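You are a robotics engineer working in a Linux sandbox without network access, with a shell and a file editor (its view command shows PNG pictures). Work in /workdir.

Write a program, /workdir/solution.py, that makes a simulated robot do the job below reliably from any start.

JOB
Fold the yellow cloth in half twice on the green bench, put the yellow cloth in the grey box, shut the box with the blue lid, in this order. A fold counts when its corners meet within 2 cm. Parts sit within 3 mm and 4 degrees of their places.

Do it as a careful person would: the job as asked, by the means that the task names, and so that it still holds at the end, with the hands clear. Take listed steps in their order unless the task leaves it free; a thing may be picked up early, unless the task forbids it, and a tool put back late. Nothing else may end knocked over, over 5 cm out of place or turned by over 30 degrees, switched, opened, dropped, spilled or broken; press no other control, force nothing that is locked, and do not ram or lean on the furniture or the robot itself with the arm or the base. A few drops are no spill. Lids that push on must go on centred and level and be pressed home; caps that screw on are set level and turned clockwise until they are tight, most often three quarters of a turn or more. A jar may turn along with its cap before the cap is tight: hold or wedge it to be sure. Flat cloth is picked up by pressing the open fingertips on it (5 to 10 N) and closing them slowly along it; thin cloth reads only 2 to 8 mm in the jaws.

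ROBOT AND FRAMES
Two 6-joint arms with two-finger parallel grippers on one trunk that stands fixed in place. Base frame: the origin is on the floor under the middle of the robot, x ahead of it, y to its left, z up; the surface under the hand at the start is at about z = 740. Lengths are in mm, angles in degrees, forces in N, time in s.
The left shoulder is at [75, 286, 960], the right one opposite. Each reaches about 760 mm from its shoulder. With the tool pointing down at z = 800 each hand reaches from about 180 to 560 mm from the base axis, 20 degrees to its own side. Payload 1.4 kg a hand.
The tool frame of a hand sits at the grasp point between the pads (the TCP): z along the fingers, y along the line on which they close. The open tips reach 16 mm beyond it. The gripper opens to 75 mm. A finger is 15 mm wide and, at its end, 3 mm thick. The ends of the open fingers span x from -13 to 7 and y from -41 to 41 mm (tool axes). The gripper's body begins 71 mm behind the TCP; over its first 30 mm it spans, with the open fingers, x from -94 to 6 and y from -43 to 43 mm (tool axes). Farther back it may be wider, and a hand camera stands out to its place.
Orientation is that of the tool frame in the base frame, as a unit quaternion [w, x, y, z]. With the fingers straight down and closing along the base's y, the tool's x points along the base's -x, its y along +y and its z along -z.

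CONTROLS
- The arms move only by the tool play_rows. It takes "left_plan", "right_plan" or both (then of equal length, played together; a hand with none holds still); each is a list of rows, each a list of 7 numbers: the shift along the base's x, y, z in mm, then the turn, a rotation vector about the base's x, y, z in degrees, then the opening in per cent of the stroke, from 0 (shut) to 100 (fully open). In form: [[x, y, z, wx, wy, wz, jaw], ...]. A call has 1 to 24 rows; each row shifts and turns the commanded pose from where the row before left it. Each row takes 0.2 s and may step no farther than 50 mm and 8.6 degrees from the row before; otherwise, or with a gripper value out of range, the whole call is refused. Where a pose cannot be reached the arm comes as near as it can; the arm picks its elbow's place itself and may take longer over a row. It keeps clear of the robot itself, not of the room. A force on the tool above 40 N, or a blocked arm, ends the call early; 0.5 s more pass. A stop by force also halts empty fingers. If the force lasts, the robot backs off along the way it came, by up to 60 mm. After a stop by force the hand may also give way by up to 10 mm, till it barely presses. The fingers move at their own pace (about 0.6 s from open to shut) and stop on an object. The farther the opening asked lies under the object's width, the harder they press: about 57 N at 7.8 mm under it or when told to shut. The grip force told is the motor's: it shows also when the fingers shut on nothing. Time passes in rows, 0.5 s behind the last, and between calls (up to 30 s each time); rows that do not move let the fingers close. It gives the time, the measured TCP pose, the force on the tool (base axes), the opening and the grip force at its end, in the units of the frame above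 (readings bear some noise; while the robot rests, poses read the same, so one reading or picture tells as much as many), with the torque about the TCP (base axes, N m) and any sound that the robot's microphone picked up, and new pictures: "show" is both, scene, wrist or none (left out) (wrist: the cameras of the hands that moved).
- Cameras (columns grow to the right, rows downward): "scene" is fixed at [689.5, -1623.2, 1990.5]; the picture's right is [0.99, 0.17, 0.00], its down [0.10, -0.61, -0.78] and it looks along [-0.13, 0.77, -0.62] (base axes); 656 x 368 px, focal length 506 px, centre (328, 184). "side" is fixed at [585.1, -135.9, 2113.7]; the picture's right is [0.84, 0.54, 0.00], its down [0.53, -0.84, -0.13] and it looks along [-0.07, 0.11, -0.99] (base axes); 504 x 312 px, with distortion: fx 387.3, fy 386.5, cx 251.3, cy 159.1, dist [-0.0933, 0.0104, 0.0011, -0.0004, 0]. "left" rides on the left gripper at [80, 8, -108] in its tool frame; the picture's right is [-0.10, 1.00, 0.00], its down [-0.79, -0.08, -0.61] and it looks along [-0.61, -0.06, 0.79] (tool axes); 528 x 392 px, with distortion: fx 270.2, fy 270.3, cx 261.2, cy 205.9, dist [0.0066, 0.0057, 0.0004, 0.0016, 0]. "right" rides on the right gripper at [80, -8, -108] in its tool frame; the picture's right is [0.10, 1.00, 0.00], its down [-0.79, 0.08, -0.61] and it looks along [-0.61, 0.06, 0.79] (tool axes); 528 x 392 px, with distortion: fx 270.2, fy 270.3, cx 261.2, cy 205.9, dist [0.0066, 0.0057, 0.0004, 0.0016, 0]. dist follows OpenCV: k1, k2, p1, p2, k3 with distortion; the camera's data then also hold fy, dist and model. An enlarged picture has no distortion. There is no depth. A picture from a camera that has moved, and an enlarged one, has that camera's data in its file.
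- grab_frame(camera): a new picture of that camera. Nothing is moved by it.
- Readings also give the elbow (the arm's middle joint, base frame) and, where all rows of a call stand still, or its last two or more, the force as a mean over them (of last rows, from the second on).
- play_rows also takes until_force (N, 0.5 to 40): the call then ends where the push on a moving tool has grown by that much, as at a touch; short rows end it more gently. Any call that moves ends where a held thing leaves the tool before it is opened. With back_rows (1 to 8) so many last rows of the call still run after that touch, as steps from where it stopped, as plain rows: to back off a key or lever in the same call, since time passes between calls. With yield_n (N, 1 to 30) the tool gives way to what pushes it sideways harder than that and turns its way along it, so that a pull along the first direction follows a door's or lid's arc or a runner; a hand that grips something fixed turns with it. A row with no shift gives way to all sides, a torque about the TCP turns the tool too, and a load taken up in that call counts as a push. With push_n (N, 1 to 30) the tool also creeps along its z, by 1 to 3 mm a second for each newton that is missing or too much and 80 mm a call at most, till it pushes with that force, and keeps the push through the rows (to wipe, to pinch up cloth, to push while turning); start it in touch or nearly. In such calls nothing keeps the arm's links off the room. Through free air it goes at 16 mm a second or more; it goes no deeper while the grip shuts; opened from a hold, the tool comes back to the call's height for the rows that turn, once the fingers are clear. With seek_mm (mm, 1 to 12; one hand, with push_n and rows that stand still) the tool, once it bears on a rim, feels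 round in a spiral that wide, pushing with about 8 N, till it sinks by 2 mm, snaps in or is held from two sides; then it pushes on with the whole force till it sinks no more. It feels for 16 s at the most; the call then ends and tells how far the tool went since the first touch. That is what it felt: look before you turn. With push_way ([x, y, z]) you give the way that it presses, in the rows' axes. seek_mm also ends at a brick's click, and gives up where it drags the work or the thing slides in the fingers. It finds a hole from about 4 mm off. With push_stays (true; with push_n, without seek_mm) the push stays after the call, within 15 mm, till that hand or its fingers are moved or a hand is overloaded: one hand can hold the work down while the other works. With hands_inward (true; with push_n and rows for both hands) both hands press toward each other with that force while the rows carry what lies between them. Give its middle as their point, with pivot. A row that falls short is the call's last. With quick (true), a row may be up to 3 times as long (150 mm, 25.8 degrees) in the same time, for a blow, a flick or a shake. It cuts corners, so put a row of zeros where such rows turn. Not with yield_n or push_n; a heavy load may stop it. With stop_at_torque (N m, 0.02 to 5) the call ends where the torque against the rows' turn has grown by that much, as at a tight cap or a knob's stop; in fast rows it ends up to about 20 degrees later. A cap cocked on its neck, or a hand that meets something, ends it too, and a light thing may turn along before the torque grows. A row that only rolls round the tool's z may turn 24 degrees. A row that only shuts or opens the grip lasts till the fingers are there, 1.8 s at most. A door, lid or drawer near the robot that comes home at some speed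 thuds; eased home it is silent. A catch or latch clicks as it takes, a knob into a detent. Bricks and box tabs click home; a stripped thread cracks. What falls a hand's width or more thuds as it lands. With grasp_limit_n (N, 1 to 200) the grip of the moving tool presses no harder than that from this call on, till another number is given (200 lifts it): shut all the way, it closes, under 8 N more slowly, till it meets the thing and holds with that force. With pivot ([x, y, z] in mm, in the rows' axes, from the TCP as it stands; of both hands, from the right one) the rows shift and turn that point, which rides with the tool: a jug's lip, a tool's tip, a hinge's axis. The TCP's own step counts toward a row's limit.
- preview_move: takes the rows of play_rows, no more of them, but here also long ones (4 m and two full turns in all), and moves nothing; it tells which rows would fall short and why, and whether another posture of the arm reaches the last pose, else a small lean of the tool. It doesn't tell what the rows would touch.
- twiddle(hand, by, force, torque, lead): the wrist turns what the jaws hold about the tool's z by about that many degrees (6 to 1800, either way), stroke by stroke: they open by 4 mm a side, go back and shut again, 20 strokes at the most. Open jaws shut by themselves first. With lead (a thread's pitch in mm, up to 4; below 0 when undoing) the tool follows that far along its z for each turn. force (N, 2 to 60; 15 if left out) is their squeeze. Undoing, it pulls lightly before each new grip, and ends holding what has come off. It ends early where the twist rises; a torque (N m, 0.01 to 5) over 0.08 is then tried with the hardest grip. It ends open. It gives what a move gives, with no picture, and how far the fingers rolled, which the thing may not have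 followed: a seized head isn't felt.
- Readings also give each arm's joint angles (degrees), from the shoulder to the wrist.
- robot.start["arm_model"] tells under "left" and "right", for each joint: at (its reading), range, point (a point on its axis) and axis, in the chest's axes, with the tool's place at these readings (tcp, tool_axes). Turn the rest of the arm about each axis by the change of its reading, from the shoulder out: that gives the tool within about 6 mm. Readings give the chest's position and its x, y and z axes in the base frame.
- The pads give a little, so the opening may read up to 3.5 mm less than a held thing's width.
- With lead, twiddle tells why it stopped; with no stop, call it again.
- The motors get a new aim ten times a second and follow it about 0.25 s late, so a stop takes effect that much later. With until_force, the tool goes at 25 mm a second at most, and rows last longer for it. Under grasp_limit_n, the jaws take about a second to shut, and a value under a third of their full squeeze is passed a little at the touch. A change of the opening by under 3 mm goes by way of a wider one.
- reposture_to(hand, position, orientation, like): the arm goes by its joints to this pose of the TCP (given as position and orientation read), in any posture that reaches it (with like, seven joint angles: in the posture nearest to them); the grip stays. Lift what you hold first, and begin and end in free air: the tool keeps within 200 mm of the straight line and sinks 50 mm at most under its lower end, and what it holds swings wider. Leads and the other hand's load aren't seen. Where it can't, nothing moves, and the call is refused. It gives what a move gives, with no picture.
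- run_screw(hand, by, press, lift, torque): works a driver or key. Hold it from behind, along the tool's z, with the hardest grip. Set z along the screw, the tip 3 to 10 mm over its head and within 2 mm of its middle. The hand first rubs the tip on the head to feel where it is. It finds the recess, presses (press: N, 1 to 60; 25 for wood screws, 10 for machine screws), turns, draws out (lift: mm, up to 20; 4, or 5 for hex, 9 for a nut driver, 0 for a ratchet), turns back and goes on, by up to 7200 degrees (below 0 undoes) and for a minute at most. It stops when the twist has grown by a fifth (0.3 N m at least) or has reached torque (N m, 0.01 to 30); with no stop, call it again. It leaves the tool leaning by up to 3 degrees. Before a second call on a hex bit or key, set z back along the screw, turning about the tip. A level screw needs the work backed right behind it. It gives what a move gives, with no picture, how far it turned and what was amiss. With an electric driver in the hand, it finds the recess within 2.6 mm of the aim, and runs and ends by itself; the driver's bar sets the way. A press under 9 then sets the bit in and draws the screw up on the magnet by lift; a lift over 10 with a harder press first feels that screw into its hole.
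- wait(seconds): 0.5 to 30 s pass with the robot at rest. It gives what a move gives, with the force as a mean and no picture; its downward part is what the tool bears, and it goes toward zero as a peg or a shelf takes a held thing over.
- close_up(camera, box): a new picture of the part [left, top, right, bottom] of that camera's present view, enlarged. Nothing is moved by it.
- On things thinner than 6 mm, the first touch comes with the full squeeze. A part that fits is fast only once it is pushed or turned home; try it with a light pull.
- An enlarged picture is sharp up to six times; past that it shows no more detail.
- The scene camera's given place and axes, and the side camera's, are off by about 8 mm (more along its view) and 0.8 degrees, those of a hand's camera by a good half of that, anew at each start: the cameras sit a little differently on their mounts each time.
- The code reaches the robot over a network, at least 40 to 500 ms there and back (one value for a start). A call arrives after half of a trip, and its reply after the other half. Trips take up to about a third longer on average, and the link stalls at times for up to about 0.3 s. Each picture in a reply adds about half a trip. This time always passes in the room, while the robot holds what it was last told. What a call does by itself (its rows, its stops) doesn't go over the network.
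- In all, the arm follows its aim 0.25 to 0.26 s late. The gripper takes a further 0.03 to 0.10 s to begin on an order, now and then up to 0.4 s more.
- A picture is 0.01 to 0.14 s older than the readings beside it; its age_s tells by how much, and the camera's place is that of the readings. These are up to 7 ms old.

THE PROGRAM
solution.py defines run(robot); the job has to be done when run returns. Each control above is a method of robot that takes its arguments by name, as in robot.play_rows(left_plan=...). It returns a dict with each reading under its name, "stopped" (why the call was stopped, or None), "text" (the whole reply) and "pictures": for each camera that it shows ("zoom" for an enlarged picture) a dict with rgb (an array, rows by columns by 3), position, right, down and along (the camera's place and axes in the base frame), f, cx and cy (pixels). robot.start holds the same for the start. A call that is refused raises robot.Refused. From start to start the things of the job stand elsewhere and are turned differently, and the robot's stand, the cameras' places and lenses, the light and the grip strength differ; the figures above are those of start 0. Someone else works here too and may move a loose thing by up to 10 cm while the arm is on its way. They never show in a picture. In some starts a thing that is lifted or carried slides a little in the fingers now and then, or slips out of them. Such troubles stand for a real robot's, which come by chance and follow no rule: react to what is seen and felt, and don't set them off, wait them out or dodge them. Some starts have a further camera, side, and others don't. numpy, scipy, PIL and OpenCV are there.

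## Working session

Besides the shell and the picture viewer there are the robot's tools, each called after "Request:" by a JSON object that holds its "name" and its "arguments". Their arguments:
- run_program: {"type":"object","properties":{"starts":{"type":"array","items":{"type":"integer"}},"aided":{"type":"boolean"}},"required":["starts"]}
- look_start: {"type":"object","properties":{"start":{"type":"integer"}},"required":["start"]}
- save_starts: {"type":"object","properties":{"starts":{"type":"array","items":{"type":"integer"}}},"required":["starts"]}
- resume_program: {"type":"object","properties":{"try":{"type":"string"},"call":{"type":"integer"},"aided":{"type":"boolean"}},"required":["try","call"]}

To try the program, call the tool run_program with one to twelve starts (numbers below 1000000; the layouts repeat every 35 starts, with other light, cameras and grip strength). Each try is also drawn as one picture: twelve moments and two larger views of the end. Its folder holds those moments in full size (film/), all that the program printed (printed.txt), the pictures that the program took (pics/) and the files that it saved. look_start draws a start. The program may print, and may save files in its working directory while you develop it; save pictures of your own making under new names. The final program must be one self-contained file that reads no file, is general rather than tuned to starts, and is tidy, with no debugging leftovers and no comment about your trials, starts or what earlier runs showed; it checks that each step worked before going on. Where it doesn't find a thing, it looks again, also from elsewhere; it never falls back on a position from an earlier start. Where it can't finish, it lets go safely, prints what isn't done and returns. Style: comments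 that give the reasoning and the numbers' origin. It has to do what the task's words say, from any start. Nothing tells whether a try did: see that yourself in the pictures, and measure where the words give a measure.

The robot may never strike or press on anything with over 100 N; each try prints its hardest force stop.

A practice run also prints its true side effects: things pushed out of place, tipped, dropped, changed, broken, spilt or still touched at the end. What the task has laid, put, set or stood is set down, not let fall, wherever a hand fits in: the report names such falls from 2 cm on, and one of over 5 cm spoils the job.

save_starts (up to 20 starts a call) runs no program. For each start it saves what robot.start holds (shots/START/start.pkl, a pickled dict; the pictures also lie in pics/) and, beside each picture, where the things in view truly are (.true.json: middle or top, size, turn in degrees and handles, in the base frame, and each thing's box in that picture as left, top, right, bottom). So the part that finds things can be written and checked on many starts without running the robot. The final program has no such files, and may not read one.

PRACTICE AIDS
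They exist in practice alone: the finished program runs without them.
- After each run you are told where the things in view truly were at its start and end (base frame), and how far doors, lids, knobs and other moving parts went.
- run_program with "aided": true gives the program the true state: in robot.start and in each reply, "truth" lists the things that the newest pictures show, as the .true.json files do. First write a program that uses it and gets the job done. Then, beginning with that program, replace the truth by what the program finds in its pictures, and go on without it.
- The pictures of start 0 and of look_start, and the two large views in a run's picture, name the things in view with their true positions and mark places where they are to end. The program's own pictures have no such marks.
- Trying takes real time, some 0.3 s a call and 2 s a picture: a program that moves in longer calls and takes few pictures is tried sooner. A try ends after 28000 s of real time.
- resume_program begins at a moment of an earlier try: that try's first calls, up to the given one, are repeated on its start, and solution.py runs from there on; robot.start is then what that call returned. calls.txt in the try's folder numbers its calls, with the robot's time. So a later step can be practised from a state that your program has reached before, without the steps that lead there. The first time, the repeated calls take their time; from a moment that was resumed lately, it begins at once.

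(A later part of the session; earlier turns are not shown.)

View /workdir/start0/pics/000_side.png

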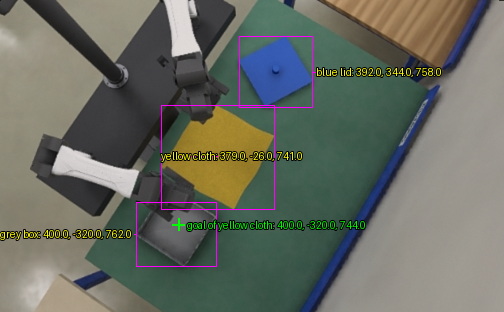

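```bash
cd /workdir && wc -l src/*.py && cat src/c_cloth.py
```

```text
   865 src/a_base.py
   177 src/b_job.py
   633 src/c_cloth.py
   214 src/d_lid.py
   158 src/dbg.py
  2047 total
# --------------------------------------------------------------------------------- handling cloth

def pair(rig, middle, angle, span, tilts, lean=0.0):
    """Both hands facing each other across `span`, their jaws closing along the heading `angle`.

    Each hand's body overhangs its fingertips by 98 mm towards the other, so `tilts` swings the
    bodies apart. `lean` tips both about the line between them."""
    across = heading(angle + 90)
    return {arm: (middle + arm.side * span / 2 * across, turn(-lean * across) @ hand_axes(angle - 90 * arm.side, tilt))
            for arm, tilt in zip(rig.arms, tilts)}


def in_reach(poses, spare):
    """Whether the poses would still be in reach if they lay `spare` farther out or nearer in."""
    return all(arm.reaches(tip + 8 * UP + spare * way, rot, 4.0)
               for arm, (tip, rot) in poses.items() for way in (unit((tip - arm.base) * [1, 1, 0]), -AHEAD))


def ramp(start, end):
    """Openings for closing or spreading the fingers on cloth: 6 mm a row at most, then a pause."""
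    return list(np.linspace(start, end, 2 + int(abs(end - start) / 6))[1:]) + [end, end]


def pinch(rig, grips, opening):
    """Shuts the pressing fingers slowly; where they stall on the way, presses less and shuts again."""
    rig.hold(list(grips), ramp(opening, 0))
    opening = max(arm.width for arm in grips)
    if opening > 14:
        note("stalled", [arm.width for arm in grips])  #D
        rig.move([shifted(grips, 2 * UP)], 40)
        rig.hold(list(grips), ramp(opening, 0))


def relax(rig, grips, speed):
    """Stops pressing, and drops the trim, which was good only on this spot."""
    for arm in grips:
        arm.trim = np.zeros(6)
    rig.move([grips], speed)


def part(rig, poses):
    """Takes facing hands up and away from each other."""
    rig.move([raised({arm: (tip + 40 * rot[:, 0] * [1, 1, 0], rot) for arm, (tip, rot) in poses.items()}, 70)], 70)


def unpinch(rig, grips, opening, force):
    """Undoes a pinch of both hands: fingers that open while they press spread the cloth out again."""
    rig.press(grips, force)
    rig.hold(list(grips), ramp(0, min(opening + 8, STROKE)))
    rig.move([grips, raised(grips, 30)], 70)
    part(rig, shifted(grips, 30 * UP))


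def carry(rig, stations, speed):
    rig.move([eased(poses) for poses in stations], speed)
    show(rig, "carry", list(stations[0]), stations[-1])  #D
    if min(arm.width for arm in stations[0]) < EMPTY:
        raise Trouble("the cloth slipped out of the fingers")


def open_along(rig, stations, jaws):
    """Opens the fingers while the hands move, one station and one opening to a row."""
    stations = [eased(poses) for poses in stations]
    rig.play({arm: [arm.order(*poses[arm]) for poses in stations] for arm in stations[0]}, jaws)
    return stations[-1]


def slide(rig, stations, force):
    """Slides the cloth over the bench under the fingertips, which grip it better than the bench does.

    A push of 0.7 times the load along the way makes up for the friction that holds the soft arm back."""
    stations = [eased(poses) for poses in stations]
    rig.travel(raised(stations[0], 80), 20)
    rig.move([raised(stations[0], 7)], 70)
    rig.press(stations[0], force)
    rig.follow({arm: [arm.order(*b[arm], force * (0.7 * unit(b[arm][0] - a[arm][0]) - UP))
                      for a, b in zip(stations, stations[1:])] for arm in stations[0]}, 50)
    show(rig, "dragged", list(stations[0]), stations[-1])  #D
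    rig.move([stations[-1], raised(stations[-1], 80)], 70)


# --------------------------------------------------------------------------- placing the flat cloth

def turns_needed(sheet):
    """How many quarter turns anticlockwise bring the cloth the best way round for folding.

    The cloth is not cut true: opposite edges are bowed the same way, by some 6 mm. The second
    pinch takes up more of the outer layers than of the inner, and the warp gives some of that
    back when it points ahead and to the left. Cloth with no warp is folded as it lies."""
    warp = sheet.warp()
    if np.linalg.norm(warp) < 2:
        return 0
    return round((bearing(sheet.ahead()) + 45 - bearing(warp)) / 90) % 4


def sheet_site(rig, sheet):
    """A place in reach of both hands, near the cloth, where its corners can swing round freely."""
    room, radius = rig.room(), rig.size / math.sqrt(2)
    ring = np.array([radius * heading(angle) for angle in range(0, 360, 6)])
    sites = [np.array([x, y, rig.bench]) for x in range(390, 490, 10) for y in range(-120, 125, 5)
             if x >= min(460, sheet.middle[0] - 50)]
    return min(sites, key=lambda site: 2 * max(0, radius + 5 - rig.gap(site[None]))
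               + 0.5 * max(0, -room(site + ring).min()) + 0.1 * np.linalg.norm(site - sheet.middle))


def draw_near(rig, sheet, site):
    """Draws the cloth to the site by its near edge: cloth can be pulled, but not pushed."""
    near = sheet.facing(-AHEAD)
    poses = {arm: (sheet.on_edge(near, 0.5 - 0.37 * arm.side) - 15 * sheet.normals[near] + UP, hand_axes())
             for arm in rig.arms}
    rig.places["cloth"] = site
    slide(rig, [shifted(poses, t * (site - sheet.middle)) for t in np.linspace(0, 1, 6)], 5)


def turn_sheet(rig, sheet):
    """Gives the cloth a quarter turn like a steering wheel, squaring and centring it on the way."""
    site = sheet_site(rig, sheet)
    note("spin site", site)  #D
    if sheet.middle[0] - site[0] > 50:
        draw_near(rig, sheet, site)
        return
    yaw, radius, stations = bearing(sheet.ahead()), rig.size / 2 - 16, []
    for t in np.linspace(0, 1, 13):
        middle = sheet.middle + min(1, 3 * t) * (site - sheet.middle) + UP
        angle = (1 - t) * yaw + (t - 0.5) * 90
        stations.append({arm: (middle + arm.side * radius * heading(angle + 90), hand_axes(angle)) for arm in rig.arms})
    rig.places["cloth"], rig.turns = site, rig.turns - 1
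    slide(rig, stations, 4)


# ------------------------------------------------------------------- first fold: sheet into strip

SHEET_PINCH = 36  # Gathers a tuft 18 mm high: enough for the pads, and little enough to stay centred.
STRIP_DRAG = 30  # How far the strip is drawn on once it lies, to pull its lower half straight.
STRIP_PUSH = 15  # How far the rear fingers then nudge the crease on, so that it lies down forward.


def strip_laying(rig, site, angle, span):
    """Stations that lay the hanging cloth down round the site, crease first along the heading `angle`.

    The hem touches down first; the hands then sink as fast as they advance, so the cloth unrolls."""
    way, drop = heading(angle), rig.size / 2 - 3
    end = site + way * (drop - rig.size / 4)
    # (short of the end, height, lean)
    path = [(drop + STRIP_DRAG + 10, drop + 15, 0), (drop + STRIP_DRAG - 5, drop - 8, -6),
            (STRIP_DRAG + 20, 30, -10), (STRIP_DRAG, 20, -10), (0, 16, -10)]
    return [pair(rig, end - back * way + high * UP, angle, span, (10, 10), lean) for back, high, lean in path]


def strip_site(rig):
    """Where, and along which heading, to lay the strip.

    The two creases cross at right angles, and the pair of hands can turn by about 45 degrees either
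    way; so the strip goes down on the slant. It should lie on free bench, and the hands must reach
    it, clear of box and lid, both now and for the second fold."""
    room, size, sites = rig.room(), rig.size, []
    for angle in (-40, -45, -50):
        way, across = heading(angle), heading(angle + 90)
        swept = np.array([a * way + b * across for a in (-size / 4 - STRIP_DRAG, -size / 4, 0, size / 4)
                          for b in np.linspace(-size / 2, size / 2, 9)])
        for x in range(380, 510, 10):
            for y in range(-100, 110, 10):
                site = np.array([x, y, rig.bench])
                grips = pair(rig, site + UP, angle + 90, size / 2 - 15, (33, 15))
                if in_reach(grips, 12):
                    cost = (1.5 * max(0, 12 - room(site + swept[9:]).min()) + 2 * max(0, 12 - rig.gap(site + swept))
                            + 20 * max(0, 15 - rig.gap(hull([grips], STROKE)))
                            + 0.5 * abs(angle + 45) + 0.1 * math.hypot(x - 410, y - 10))
                    sites.append((cost, site, angle))
    # Checking a whole path is slow, so it is done only till twenty good ones are found.
    plans = []
    for cost, site, angle in sorted(sites, key=lambda choice: choice[0]):
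        path = strip_laying(rig, site, angle, size - 16)
        path.append(shifted(path[-1], 30 * heading(angle) - 10 * UP))
        strain = max(arm.ease(*pose)[1] for poses in (path[0], path[-1]) for arm, pose in poses.items())
        if strain < np.inf:
            path = [eased(poses) for poses in path]
            gap = rig.gap(hull(path, 30))
            if gap > 0:
                plans.append((cost + 0.5 * strain + 20 * max(0, 12 - gap), site, angle, path))
        if sum(plan[0] < cost + 25 for plan in plans) >= 20:
            break
    for _, site, angle, path in sorted(plans, key=lambda plan: plan[0]):
        if rig.allows(path):
            note("strip site", _, site, angle)  #D
            return site, angle
    raise Trouble("there is no room to lay the cloth")


def sheet_line(sheet):
    """The first crease, between points 12 mm inside the left and right edges: middle, heading, span."""
    left = sheet.facing(heading(90))
    ends = [sheet.on_edge(k) - 12 * sheet.normals[k] for k in (left, (left + 2) % 4)]
    line = ends[0] - ends[1]
    return (ends[0] + ends[1]) / 2 + UP, bearing(line) - 90, np.linalg.norm(line)


def pinch_sheet(rig, sheet, tilts):
    """Pinches the middles of the left and right edges, from a hover above them; gives the crease."""
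    views = [rig.look(arm) for arm in rig.arms]
    if not lies_still(views, sheet):
        raise Trouble("the cloth has been moved")
    # Seen from nearly the posture of the pinch, what is left of the arms' errors cancels.
    sheet = trace_sheet(views, sheet.corners, 1.5)
    middle, angle, span = sheet_line(sheet)
    grips = pair(rig, middle, angle, span, tilts)
    rig.move([raised(grips, 60), shifted(grips, 7 * UP)], 80)
    rig.settle(shifted(grips, 7 * UP))
    if not lies_still([rig.look(arm) for arm in rig.arms], sheet):
        raise Trouble("the cloth has been moved")
    rig.press(grips, 7)
    pinch(rig, grips, SHEET_PINCH)
    # Each half should have given half of the tuft; where one gave next to nothing, the crease is off the middle.
    lengths = [length for arm in rig.arms
               for length in flaps(rig, arm, -14 * arm.side * heading(angle + 90), heading(angle))]
    lopsided = max(lengths, default=0) > rig.size / 2 - 8
    note("extent", lengths, [arm.width for arm in rig.arms])  #D
    if lopsided or not all(EMPTY < arm.width < 10 for arm in rig.arms):
        unpinch(rig, grips, SHEET_PINCH, 7)
        raise Trouble("the fingers did not get the middle of the cloth")
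    relax(rig, grips, 80)
    return middle, angle, span


def fold_sheet(rig, sheet):
    middle, angle, span = sheet_line(sheet)
    tilts = next((np.array(tilts, float) for tilts in ((15, 15), (24, 15), (15, 24), (24, 24))
                  if in_reach(pair(rig, middle, angle, span, tilts), 4)), None)
    if tilts is None:
        draw_near(rig, sheet, sheet_site(rig, sheet))
        return
    rig.travel(raised(pair(rig, middle, angle, span + 40, tilts), 100), SHEET_PINCH)
    site, final = strip_site(rig)
    middle, angle, span = pinch_sheet(rig, sheet, tilts)
    span = max(span + 8, rig.size - 20)  # The soft arms turn 8 mm too much into a light pull on the crease.
    path = strip_laying(rig, site, final, span)
    over = np.mean([tip for tip, _ in path[0].values()], axis=0)
    top = over[2] - middle[2]
    carry(rig, [pair(rig, middle + high * UP, angle, span, tilts) for high in (15, 60, 100, top)], 70)
    start = middle + top * UP
    # The way over is arched, so that the hem clears the lid's knob and the box's rim.
    carry(rig, [pair(rig, start + t * (over - start) + 35 * math.sin(math.pi * t) ** 0.5 * UP,
                     angle + t * (final - angle), span, tilts + t * (10 - tilts))
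                for t in (0.15, 0.5, 0.85)] + path[:1], 90)
    rig.places["cloth"] = site
    carry(rig, path[1:], 50)
    # The hands move on by half of what they open: the rear fingers stand still and push nothing back.
    way, jaws = heading(final), [5, 10, 16, 24, 30]
    open_along(rig, [shifted(path[-1], way * jaw / 2) for jaw in jaws], jaws)
    end = shifted(path[-1], way * (jaws[-1] / 2 + STRIP_PUSH) - 6 * UP)
    rig.move([eased(end), raised(end, 22), raised(end, 70)], 60)


# ----------------------------------------------------------------- second fold: strip into packet

# The left hand pinches the strip's open edge, the right hand its spine (the first crease).
# The upper layer is gathered sooner than the lower, so a wide pinch leaves their corners uneven,
# and one under about 55 mm misses the lower layer. The narrow one is tried first.
EDGE_PINCHES = (58, 70)
STRIP_INSETS = (10, 11)  # Half a finger's width and 3 mm to spare.
STRIP_ALONG = (-2, 0)  # The left pinch goes a little towards the near end, where the upper layer is longer.
STRIP_YAWS = (8, 10)  # The cloth creases a little on the bias; jaws turned against it lay the halves square.
PACKET_TILTS = (26, 26)  # With 24 degrees the two hands would meet at a span of 112 mm; it is about 125.
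PACKET_DRAG = 70  # Four layers need a longer draw than two to lie straight.


def packet_laying(rig, site, span):
    """Stations that lay the hanging strip down round the site, crease first, towards the robot.

    The hands lean back by up to 45 degrees, as far as their bodies clear the bench, so that the
    crease comes out of the jaws nearly lying."""
    drop = rig.size / 2 - 32  # Less what is in the jaws.
    end = site - AHEAD * (drop - rig.size / 4)
    # (short of the end, height, lean)
    path = [(drop + PACKET_DRAG + 10, drop + 12, 22), (drop + PACKET_DRAG - 30, drop - 14, 26),
            (PACKET_DRAG - 5, 34, 45), (PACKET_DRAG - 30, 22, 45), (0, 16, 45)]
    return [pair(rig, end + [back, DIAG * (high > 50), high], 0, span, PACKET_TILTS, lean) for back, high, lean in path]  #D
    return [pair(rig, end + back * AHEAD + high * UP, 0, span, PACKET_TILTS, lean) for back, high, lean in path]


def packet_site(rig):
    """Free bench beside the box, with 150 mm between the two for the right hand."""
    room, box, quarter = rig.room(), rig.places["box"][0], rig.size / 4
    swept = np.array([[a, b, 0] for a in (-quarter, 0, quarter, quarter + PACKET_DRAG)
                      for b in (-quarter, 0, quarter + 10)])
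    wanted = np.array([np.clip(box[0], 440, 460), max(-30, box[1] + BOX.half + 150 + quarter), rig.bench])
    sites = [wanted + [x, y, 0] for x in range(-30, 40, 10) for y in range(-40, 70, 10)]
< truncated lines 295-341 >
...ward
    grips = strip_grips(rig, ends, STRIP_INSETS, 1)
    edge, spine = {left: grips[left]}, {right: grips[right]}
    rig.move([shifted(grips, 9 * UP)], 60)
    rig.hold([left], [EDGE_PINCHES[0]] * 2)
    rig.settle(shifted(grips, 9 * UP))
    rig.press(edge, 4)
    rig.press(spine, 6)
    # At the spine the layers are joined and rise together. Lifting that tuft by 25 mm runs a ridge
    # of both layers across to the left fingers, which alone would gather only the upper one.
    pinch(rig, spine, STROKE)
    right.trim = np.zeros(6)
    span = np.linalg.norm(grips[left][0] - grips[right][0])
    slack = span - math.sqrt(span ** 2 - (STROKE / 2) ** 2 - 25 ** 2)
    rig.move([{right: strip_grips(rig, ends, (0, STRIP_INSETS[1] + inward), high, tilt)[right]}
              for inward, high, tilt in ((3, 1, 14), (slack, 25, 22))], 40)
    for opening in EDGE_PINCHES:
        if left.jaw < opening:
            rig.hold([left], ramp(0, opening))
        pinch(rig, edge, opening)
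        # A layer that was missed has not been drawn in, and still reaches nearly to its full length.
        lengths = flaps(rig, left, -30 * out, np.cross(out, UP))
        note("extents", lengths, left.width, right.width)  #D
        if all(1.5 < arm.width < 14 for arm in rig.arms) and max(lengths, default=0) < rig.size / 2 - 12:
            relax(rig, edge, 40)
            return grips
    unpinch(rig, grips, STROKE, 6)
    raise Trouble("the fingers did not get both layers")


def fold_strip(rig, strip):
    if rig.places["box"] is None:
        locate(rig, BOX, rig.right)
    ends, out = strip_ends(rig, strip)
    rig.travel(strip_grips(rig, ends, (-10, -10), 70), STROKE)
    site = packet_site(rig)
    a, b = (tip for tip, _ in pinch_strip(rig, ends, out).values())
    middle, angle, span = (a + b) / 2, bearing(out) - 90, np.linalg.norm(a - b)
    path = packet_laying(rig, site, span)
    over = np.mean([tip for tip, _ in path[0].values()], axis=0)
    top = over[2] - middle[2]
    rise = (30, strip_tilts(ends, 22)), (60, PACKET_TILTS), (100, PACKET_TILTS), (top, PACKET_TILTS)
    carry(rig, [pair(rig, middle + high * UP, angle, span, tilts) for high, tilts in rise], 70)
    start = middle + top * UP
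    carry(rig, [pair(rig, start + t * (over - start) + 25 * math.sin(math.pi * t) ** 0.5 * UP,
                     (1 - t) * angle, span, PACKET_TILTS, t * 22) for t in (0.15, 0.5, 0.85)] + path[:1], 90)
    rig.places["cloth"] = site
    carry(rig, path[1:], 50)
    # The fingers slide out along their own length and open as they go, so the cloth stays behind.
    rig.hold(rig.arms, [5, 10, 16, 16])
    backs, jaws = (5, 12, 20, 28, 36, 44, 50, 50), (18, 22, 28, 36, 44, 52, 56, 56)
    part(rig, open_along(rig, [{arm: (tip - back * rot[:, 2], rot) for arm, (tip, rot) in eased(path[-1]).items()}
                               for back in backs], jaws))


def folds(rig, sheet):
    """How often the cloth is halved, by the lengths of its outline."""
    sides = (sheet.lengths[:2] + sheet.lengths[2:]) / 2 / rig.size
    if not all(0.38 < side < 0.63 or side > 0.8 for side in sides):
        raise Trouble("the cloth lies crumpled")
    return int((sides < 0.63).sum())


def fold(rig):
    if rig.size is None:
        sheet = survey(rig)
        rig.turns = turns_needed(sheet)
        note("turns", rig.turns, sheet.warp())  #D
    else:
        sheet = inspect(rig)
    count = folds(rig, sheet)
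    if count == 2:
        return True
    if count == 1:
        fold_strip(rig, sheet)
    elif rig.turns:
        turn_sheet(rig, sheet)
    else:
        fold_sheet(rig, sheet)
    return False


# ------------------------------------------------------------------------------ evening the corners

CORNERS_MEET = 20.0  # The task's measure of a fold.
TOP_PINCH = 33  # Under about 30 mm a pinch raises nothing, from about 38 mm more than one layer.
TOP_FORCE = 3  # Any harder, the fingers draw in the layers below as well.
TOP_SPOT = (30, 28)  # Behind and inside the top corner: both fingers stand on the top layer alone.
TOP_RIDGE = 8  # So much cloth stays in the ridge that a pinch leaves, and draws the corner inward.


def level_hand(arms, tip, yaw, least_tilt):
    """The arm and the most upright axes that reach this place with both fingertips on one level.

    If one stood lower, it would drag the whole packet along instead of raising a tuft."""
    for tilt in range(least_tilt, 48, 4):
        for twist in (0, 15):
            for arm in sorted(arms, key=lambda arm: np.linalg.norm(tip - arm.base)):
                rot = hand_axes(yaw - arm.side * twist, tilt)
                if in_reach({arm: (tip, rot)}, 15):
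                    return arm, rot
    raise Trouble("the corners of the cloth are out of reach")


def in_walls(point, box):
    """The nearest point at which the fingers fit inside the box, if there is one round them."""
    if box is None:
        return point
    return box[0] + box[1] @ np.clip((point - box[0]) @ box[1], -HAND_ROOM, HAND_ROOM)


def draw_top(rig, spot, goal, yaw, opening, box):
    """Pinches the top layer at the spot and takes it to the goal; gives the width that it pinched."""
    arm, rot = level_hand(rig.arms, goal, yaw, 12) if box is None else level_hand([rig.right], goal, yaw, 20)
    grip = end = {arm: (spot, rot)}
    rig.travel({other: rig.home(other) for other in rig.arms if other is not arm})
    rig.travel(raised(grip, 70), opening)
    rig.move([shifted(grip, 14 * UP)], 70)
    rig.settle(shifted(grip, 14 * UP), 2)
    rig.press(grip, TOP_FORCE)
    pinch(rig, grip, opening)
    width = arm.width
    note("top", arm.name, opening, (goal - spot)[:2], width, spot[:2])  #D
    if EMPTY < width < 4.5:  # One layer, doubled, reads 2 to 3 mm.
        end = {arm: (goal, rot)}
        # Friction in the joints holds the hand about 4 mm back.
        rig.move([shifted(grip, 12 * UP), shifted(end, 12 * UP + 4 * heading(bearing(goal - spot)))], 30)
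        rig.press(end, TOP_FORCE)
    rig.hold([arm], ramp(0, opening + 4))
    rig.move([shifted(end, 10 * UP), raised(end, 70)], 60)
    return width


def even_corners(rig, near, ahead, box=None):
    """Measures how the four corners meet, and takes the top one to the others; gives their spread.

    The open edge is on the left while the packet is on the bench, on the right in the box."""
    eye = rig.left if box is None else rig.right
    axes, opening = np.array([ahead, eye.side * np.cross(UP, ahead)]), TOP_PINCH
    for tries_left in range(3, -1, -1):
        corners = loose_corners(rig, eye, near, axes, 0 if box is None else -12)
        gaps = np.linalg.norm(corners[:, None] - corners, axis=-1)
        if len(corners) == 1:
            break
        # Hanging from one hand sets the top corner back a little, so on the bench it is aimed ahead.
        low, high = corners[1:].min(axis=0), corners[1:].max(axis=0)
        miss = (low + high) / 2 + (3 if box is None else 0, 0) - corners[0]
        # Under 7 mm a pinch does as much harm as good; 4 mm are kept in hand for the measurement's error.
        if np.linalg.norm(miss) < (7 if gaps[0].max() > CORNERS_MEET - 4 else 11) or not tries_left:
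            break
        spot = in_walls(near + (corners[0] - TOP_SPOT) @ axes, box)
        goal = in_walls(spot + np.clip(miss + (0, TOP_RIDGE), -30, 30) @ axes, box)
        width = draw_top(rig, spot, goal, bearing(ahead), opening, box)
        opening += 3 * (int(width < EMPTY) - int(width > 4.5))
        near = near + corners.mean(axis=0) @ axes
    return gaps.max()


def even_on_bench(rig):
    """The top layer goes round the outside of the second crease, and so tends to end short."""
    packet = inspect(rig)
    outward = turn(45 * UP) @ packet.ahead()
    near = max(packet.corners, key=lambda corner: corner @ outward) - 12 * outward + 3 * UP
    rig.spreads["on the bench"] = even_corners(rig, near, packet.ahead())
    return True


def even_in_box(rig):
    """The layer that was lowest creeps outward on the way into the box, where it is the top one."""
    box, view = locate(rig, BOX, rig.right)
    yaw = wrap(bearing(box[1][:, 0]), 90)
    seen, outward = cloth_points(view, rig.bench + BOX_FLOOR + 3), heading(yaw - 45)
    if len(seen) == 0:
        raise Trouble("the cloth is not to be seen")
    rig.spreads["in the box"] = even_corners(rig, seen[np.argmax(seen @ outward)] - 12 * outward, heading(yaw), box)
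    stage(rig, 4, None)  #D
    return True


# ------------------------------------------------------------------------------------ into the box

PACKET_PINCH = 50  # From 6 mm outside the spine to 44 mm inside it, where all four layers lie.
PACKET_TILT = 15  # Keeps the hand's body well over the box's rim.
PACKET_FORCE = 5
PACKET_STEPS = (4.5, 6.5)  # The packet's thickness under a fingertip; a second pinch allows for more.


def packet_hand(tip, yaw, roll=0.0):
    """A pose for holding the packet's spine; `roll` swings the fingertips towards its open edge."""
    return tip, turn(roll * heading(yaw)) @ hand_axes(yaw, PACKET_TILT)


def spine_grip(arm, pin, inward, jaw, step):
    """The pose with the inner finger at `pin`, rolled so that the outer one stands `step` lower."""
    roll = min(10, math.degrees(math.asin(step / max(jaw, step))))
    return eased({arm: packet_hand(pin - jaw / 2 * inward, bearing(inward) - 90, roll)})


def take_packet(rig, packet):
    """Grips the packet by its spine, so that no layer can fall open; gives the grip and the way inward.

    The inner finger pins all the layers and stands still while the outer one sweeps the spine up."""
    arm, inward = rig.right, np.cross(UP, packet.ahead())
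    spine = packet.middle + inward * ((packet.on_edge(packet.facing(-inward)) - packet.middle) @ inward)
    pin = spine + (PACKET_PINCH - 6) * inward + 2 * UP
    rig.travel({**spine_grip(arm, pin + 70 * UP, inward, PACKET_PINCH, 4), rig.left: rig.home(rig.left)}, STROKE)
    near = spine_grip(arm, pin - 8 * inward + 32 * UP, inward, PACKET_PINCH, 4)
    rig.move([near], 70)
    rig.settle(near, 2)
    view = rig.look(arm)
    shift = edge_shift(view, spine, inward, 25, 2)
    note("edge again", shift)  #D
    if shift is None and edge_shift(view, spine, inward, 70, 2) is None:
        raise Trouble("the cloth has been moved")
    pin = pin + (shift or 0.0) * inward
    swept = np.array([pin - (PACKET_PINCH - depth) * inward + along * packet.ahead()
                      for depth in (12, 16, 20) for along in (-8, 0, 8)])
    jaws = [*np.linspace(PACKET_PINCH, 0, 12)[1:], 0, 0]
    for step in PACKET_STEPS:
        near = spine_grip(arm, pin + 16 * UP, inward, PACKET_PINCH, step)
        rig.move([near], 60, PACKET_PINCH)
        rig.settle(near)
        rig.press(spine_grip(arm, pin, inward, PACKET_PINCH, step), PACKET_FORCE)
        track = [spine_grip(arm, pin, inward, max(jaw, 8), step) for jaw in jaws]
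        commands = [arm.order(*poses[arm], 2 * inward - PACKET_FORCE * UP) for poses in track]
        rig.play({arm: commands}, jaws)
        note("gather", arm.width, (arm.tip() - pin) @ inward)  #D
        # A finger that has ridden over the lower half leaves that lying where it has swept.
        view = rig.look(arm)
        missed = view.at(view.yellow, view.pixels(swept)).mean() > 0.35
        note("swept", view.at(view.yellow, view.pixels(swept)).mean())  #D
        if 2 < arm.width < 20 and not missed:
            relax(rig, track[-1], 60)
            return track[-1][arm][0], inward
        rig.play({arm: commands[::-1]}, jaws[::-1])
    raise Trouble("the fingers did not get all the layers")


def box_trail(rig, box):
    """Poses that take the hanging packet across the box and trail it back in over the right wall.

    So it is turned over, and its lowest layer comes to the top, where it can be put right. The
    grip is about 35 mm from the spine, so ending 44 mm left of the middle centres the packet."""
    yaw = wrap(bearing(box[1][:, 0]), 90)
    floor = box[0] * [1, 1, 0] + (rig.bench + BOX_FLOOR) * UP
    # (left of the middle, height); the hem hangs about 110 mm under the fingertips.
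    path = (148, 120), (110, 160), (-146, 160), (-146, 125), (-108, 102), (-51, 78), (-1, 45), (29, 24), (44, 14)
    shares = 1, 1, 1, 1, 1, 1, 0.6, 0.2, 0  #D
    return [packet_hand(floor + left * heading(yaw + 90) + high * UP, yaw, -share * HANG_ROLL) for (left, high), share in zip(path, shares)]  #D
    return [packet_hand(floor + left * heading(yaw + 90) + high * UP, yaw) for left, high in path]


def pack(rig, packet, box):
    arm = rig.right
    grip, inward = take_packet(rig, packet)
    trail = box_trail(rig, box)
    # Rising a little towards the hem peels the packet off the bench instead of dragging it.
    rise = [packet_hand(grip + up * UP + along * inward, bearing(inward) - 90)
            for up, along in ((15, 0), (70, 10), (trail[0][0][2] - grip[2] + 4, 30))]
    carry(rig, [{arm: pose} for pose in rise], 70)
    carry(rig, [{arm: between(rise[-1], trail[0], t)} for t in (0.25, 0.5, 0.75, 1)], 80)
    # A wall or two show past the hanging cloth: enough to tell whether the box is still there.
    seen, sides = trace_slab([rig.look(arm)], BOX, box, [10, 10, 1.5, 0.2, 0.2, 5])
    if FAKE == 1: sides = 0  #D
    if sides == 0 or np.linalg.norm(seen[0] - box[0]) > 15:
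        trail = box_trail(rig, locate(rig, BOX, arm)[0])
    rig.places["cloth"] = rig.places["box"][0] - BOX.top * UP
    carry(rig, [{arm: pose} for pose in trail[1:3]], 100)
    carry(rig, [{arm: pose} for pose in trail[3:]], 50)
    # The finger on the hem's side stands still while the other lets the spine down.
    jaws, left = [10, 15, 20, 26, 32, 36, 36], trail[-1][1][:, 1]
    end = open_along(rig, [shifted({arm: trail[-1]}, (jaw - 8) / 2 * left - 4 * UP) for jaw in jaws], jaws)
    rig.move([raised(end, 40), raised(end, 80)], 60)


def tuck(rig, box, over):
    """Draws in cloth that lies over the rim, with a fingertip on the cloth inside."""
    arm = rig.right
    start = {arm: packet_hand(in_walls(over, box) * [1, 1, 0] + UP * (rig.bench + 10), 0)}
    end = shifted(start, 40 * unit(box[0] - over))
    rig.travel(raised(start, 90), 0)
    rig.move([eased(start)], 50)
    rig.follow({arm: [arm.order(*eased(poses)[arm], -3 * UP) for poses in (start, end)]}, 30)
    rig.move([raised(end, 10), raised(end, 90)], 60)


def stow(rig):
    box, view = locate(rig, BOX, rig.right)
    seen = cloth_points(view, box[0][2])
    out = np.abs((seen - box[0]) @ box[1][:, :2]).max(axis=1) - (BOX.half - 3)  # From the inner face of the wall.
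    note("in box", (out < 0).sum(), ((out > 0) & (out < 43)).sum(), out[out < 43].max() if (out < 43).any() else None)  #D
    if (out < 0).sum() < 2000:  # The packet fills over 10000 pixels from here.
        pack(rig, inspect(rig), box)
        return False
    over = seen[(out > 0) & (out < 43)]
    if len(over) > 15:
        tuck(rig, box, over.mean(axis=0))
    return len(over) <= 15
```

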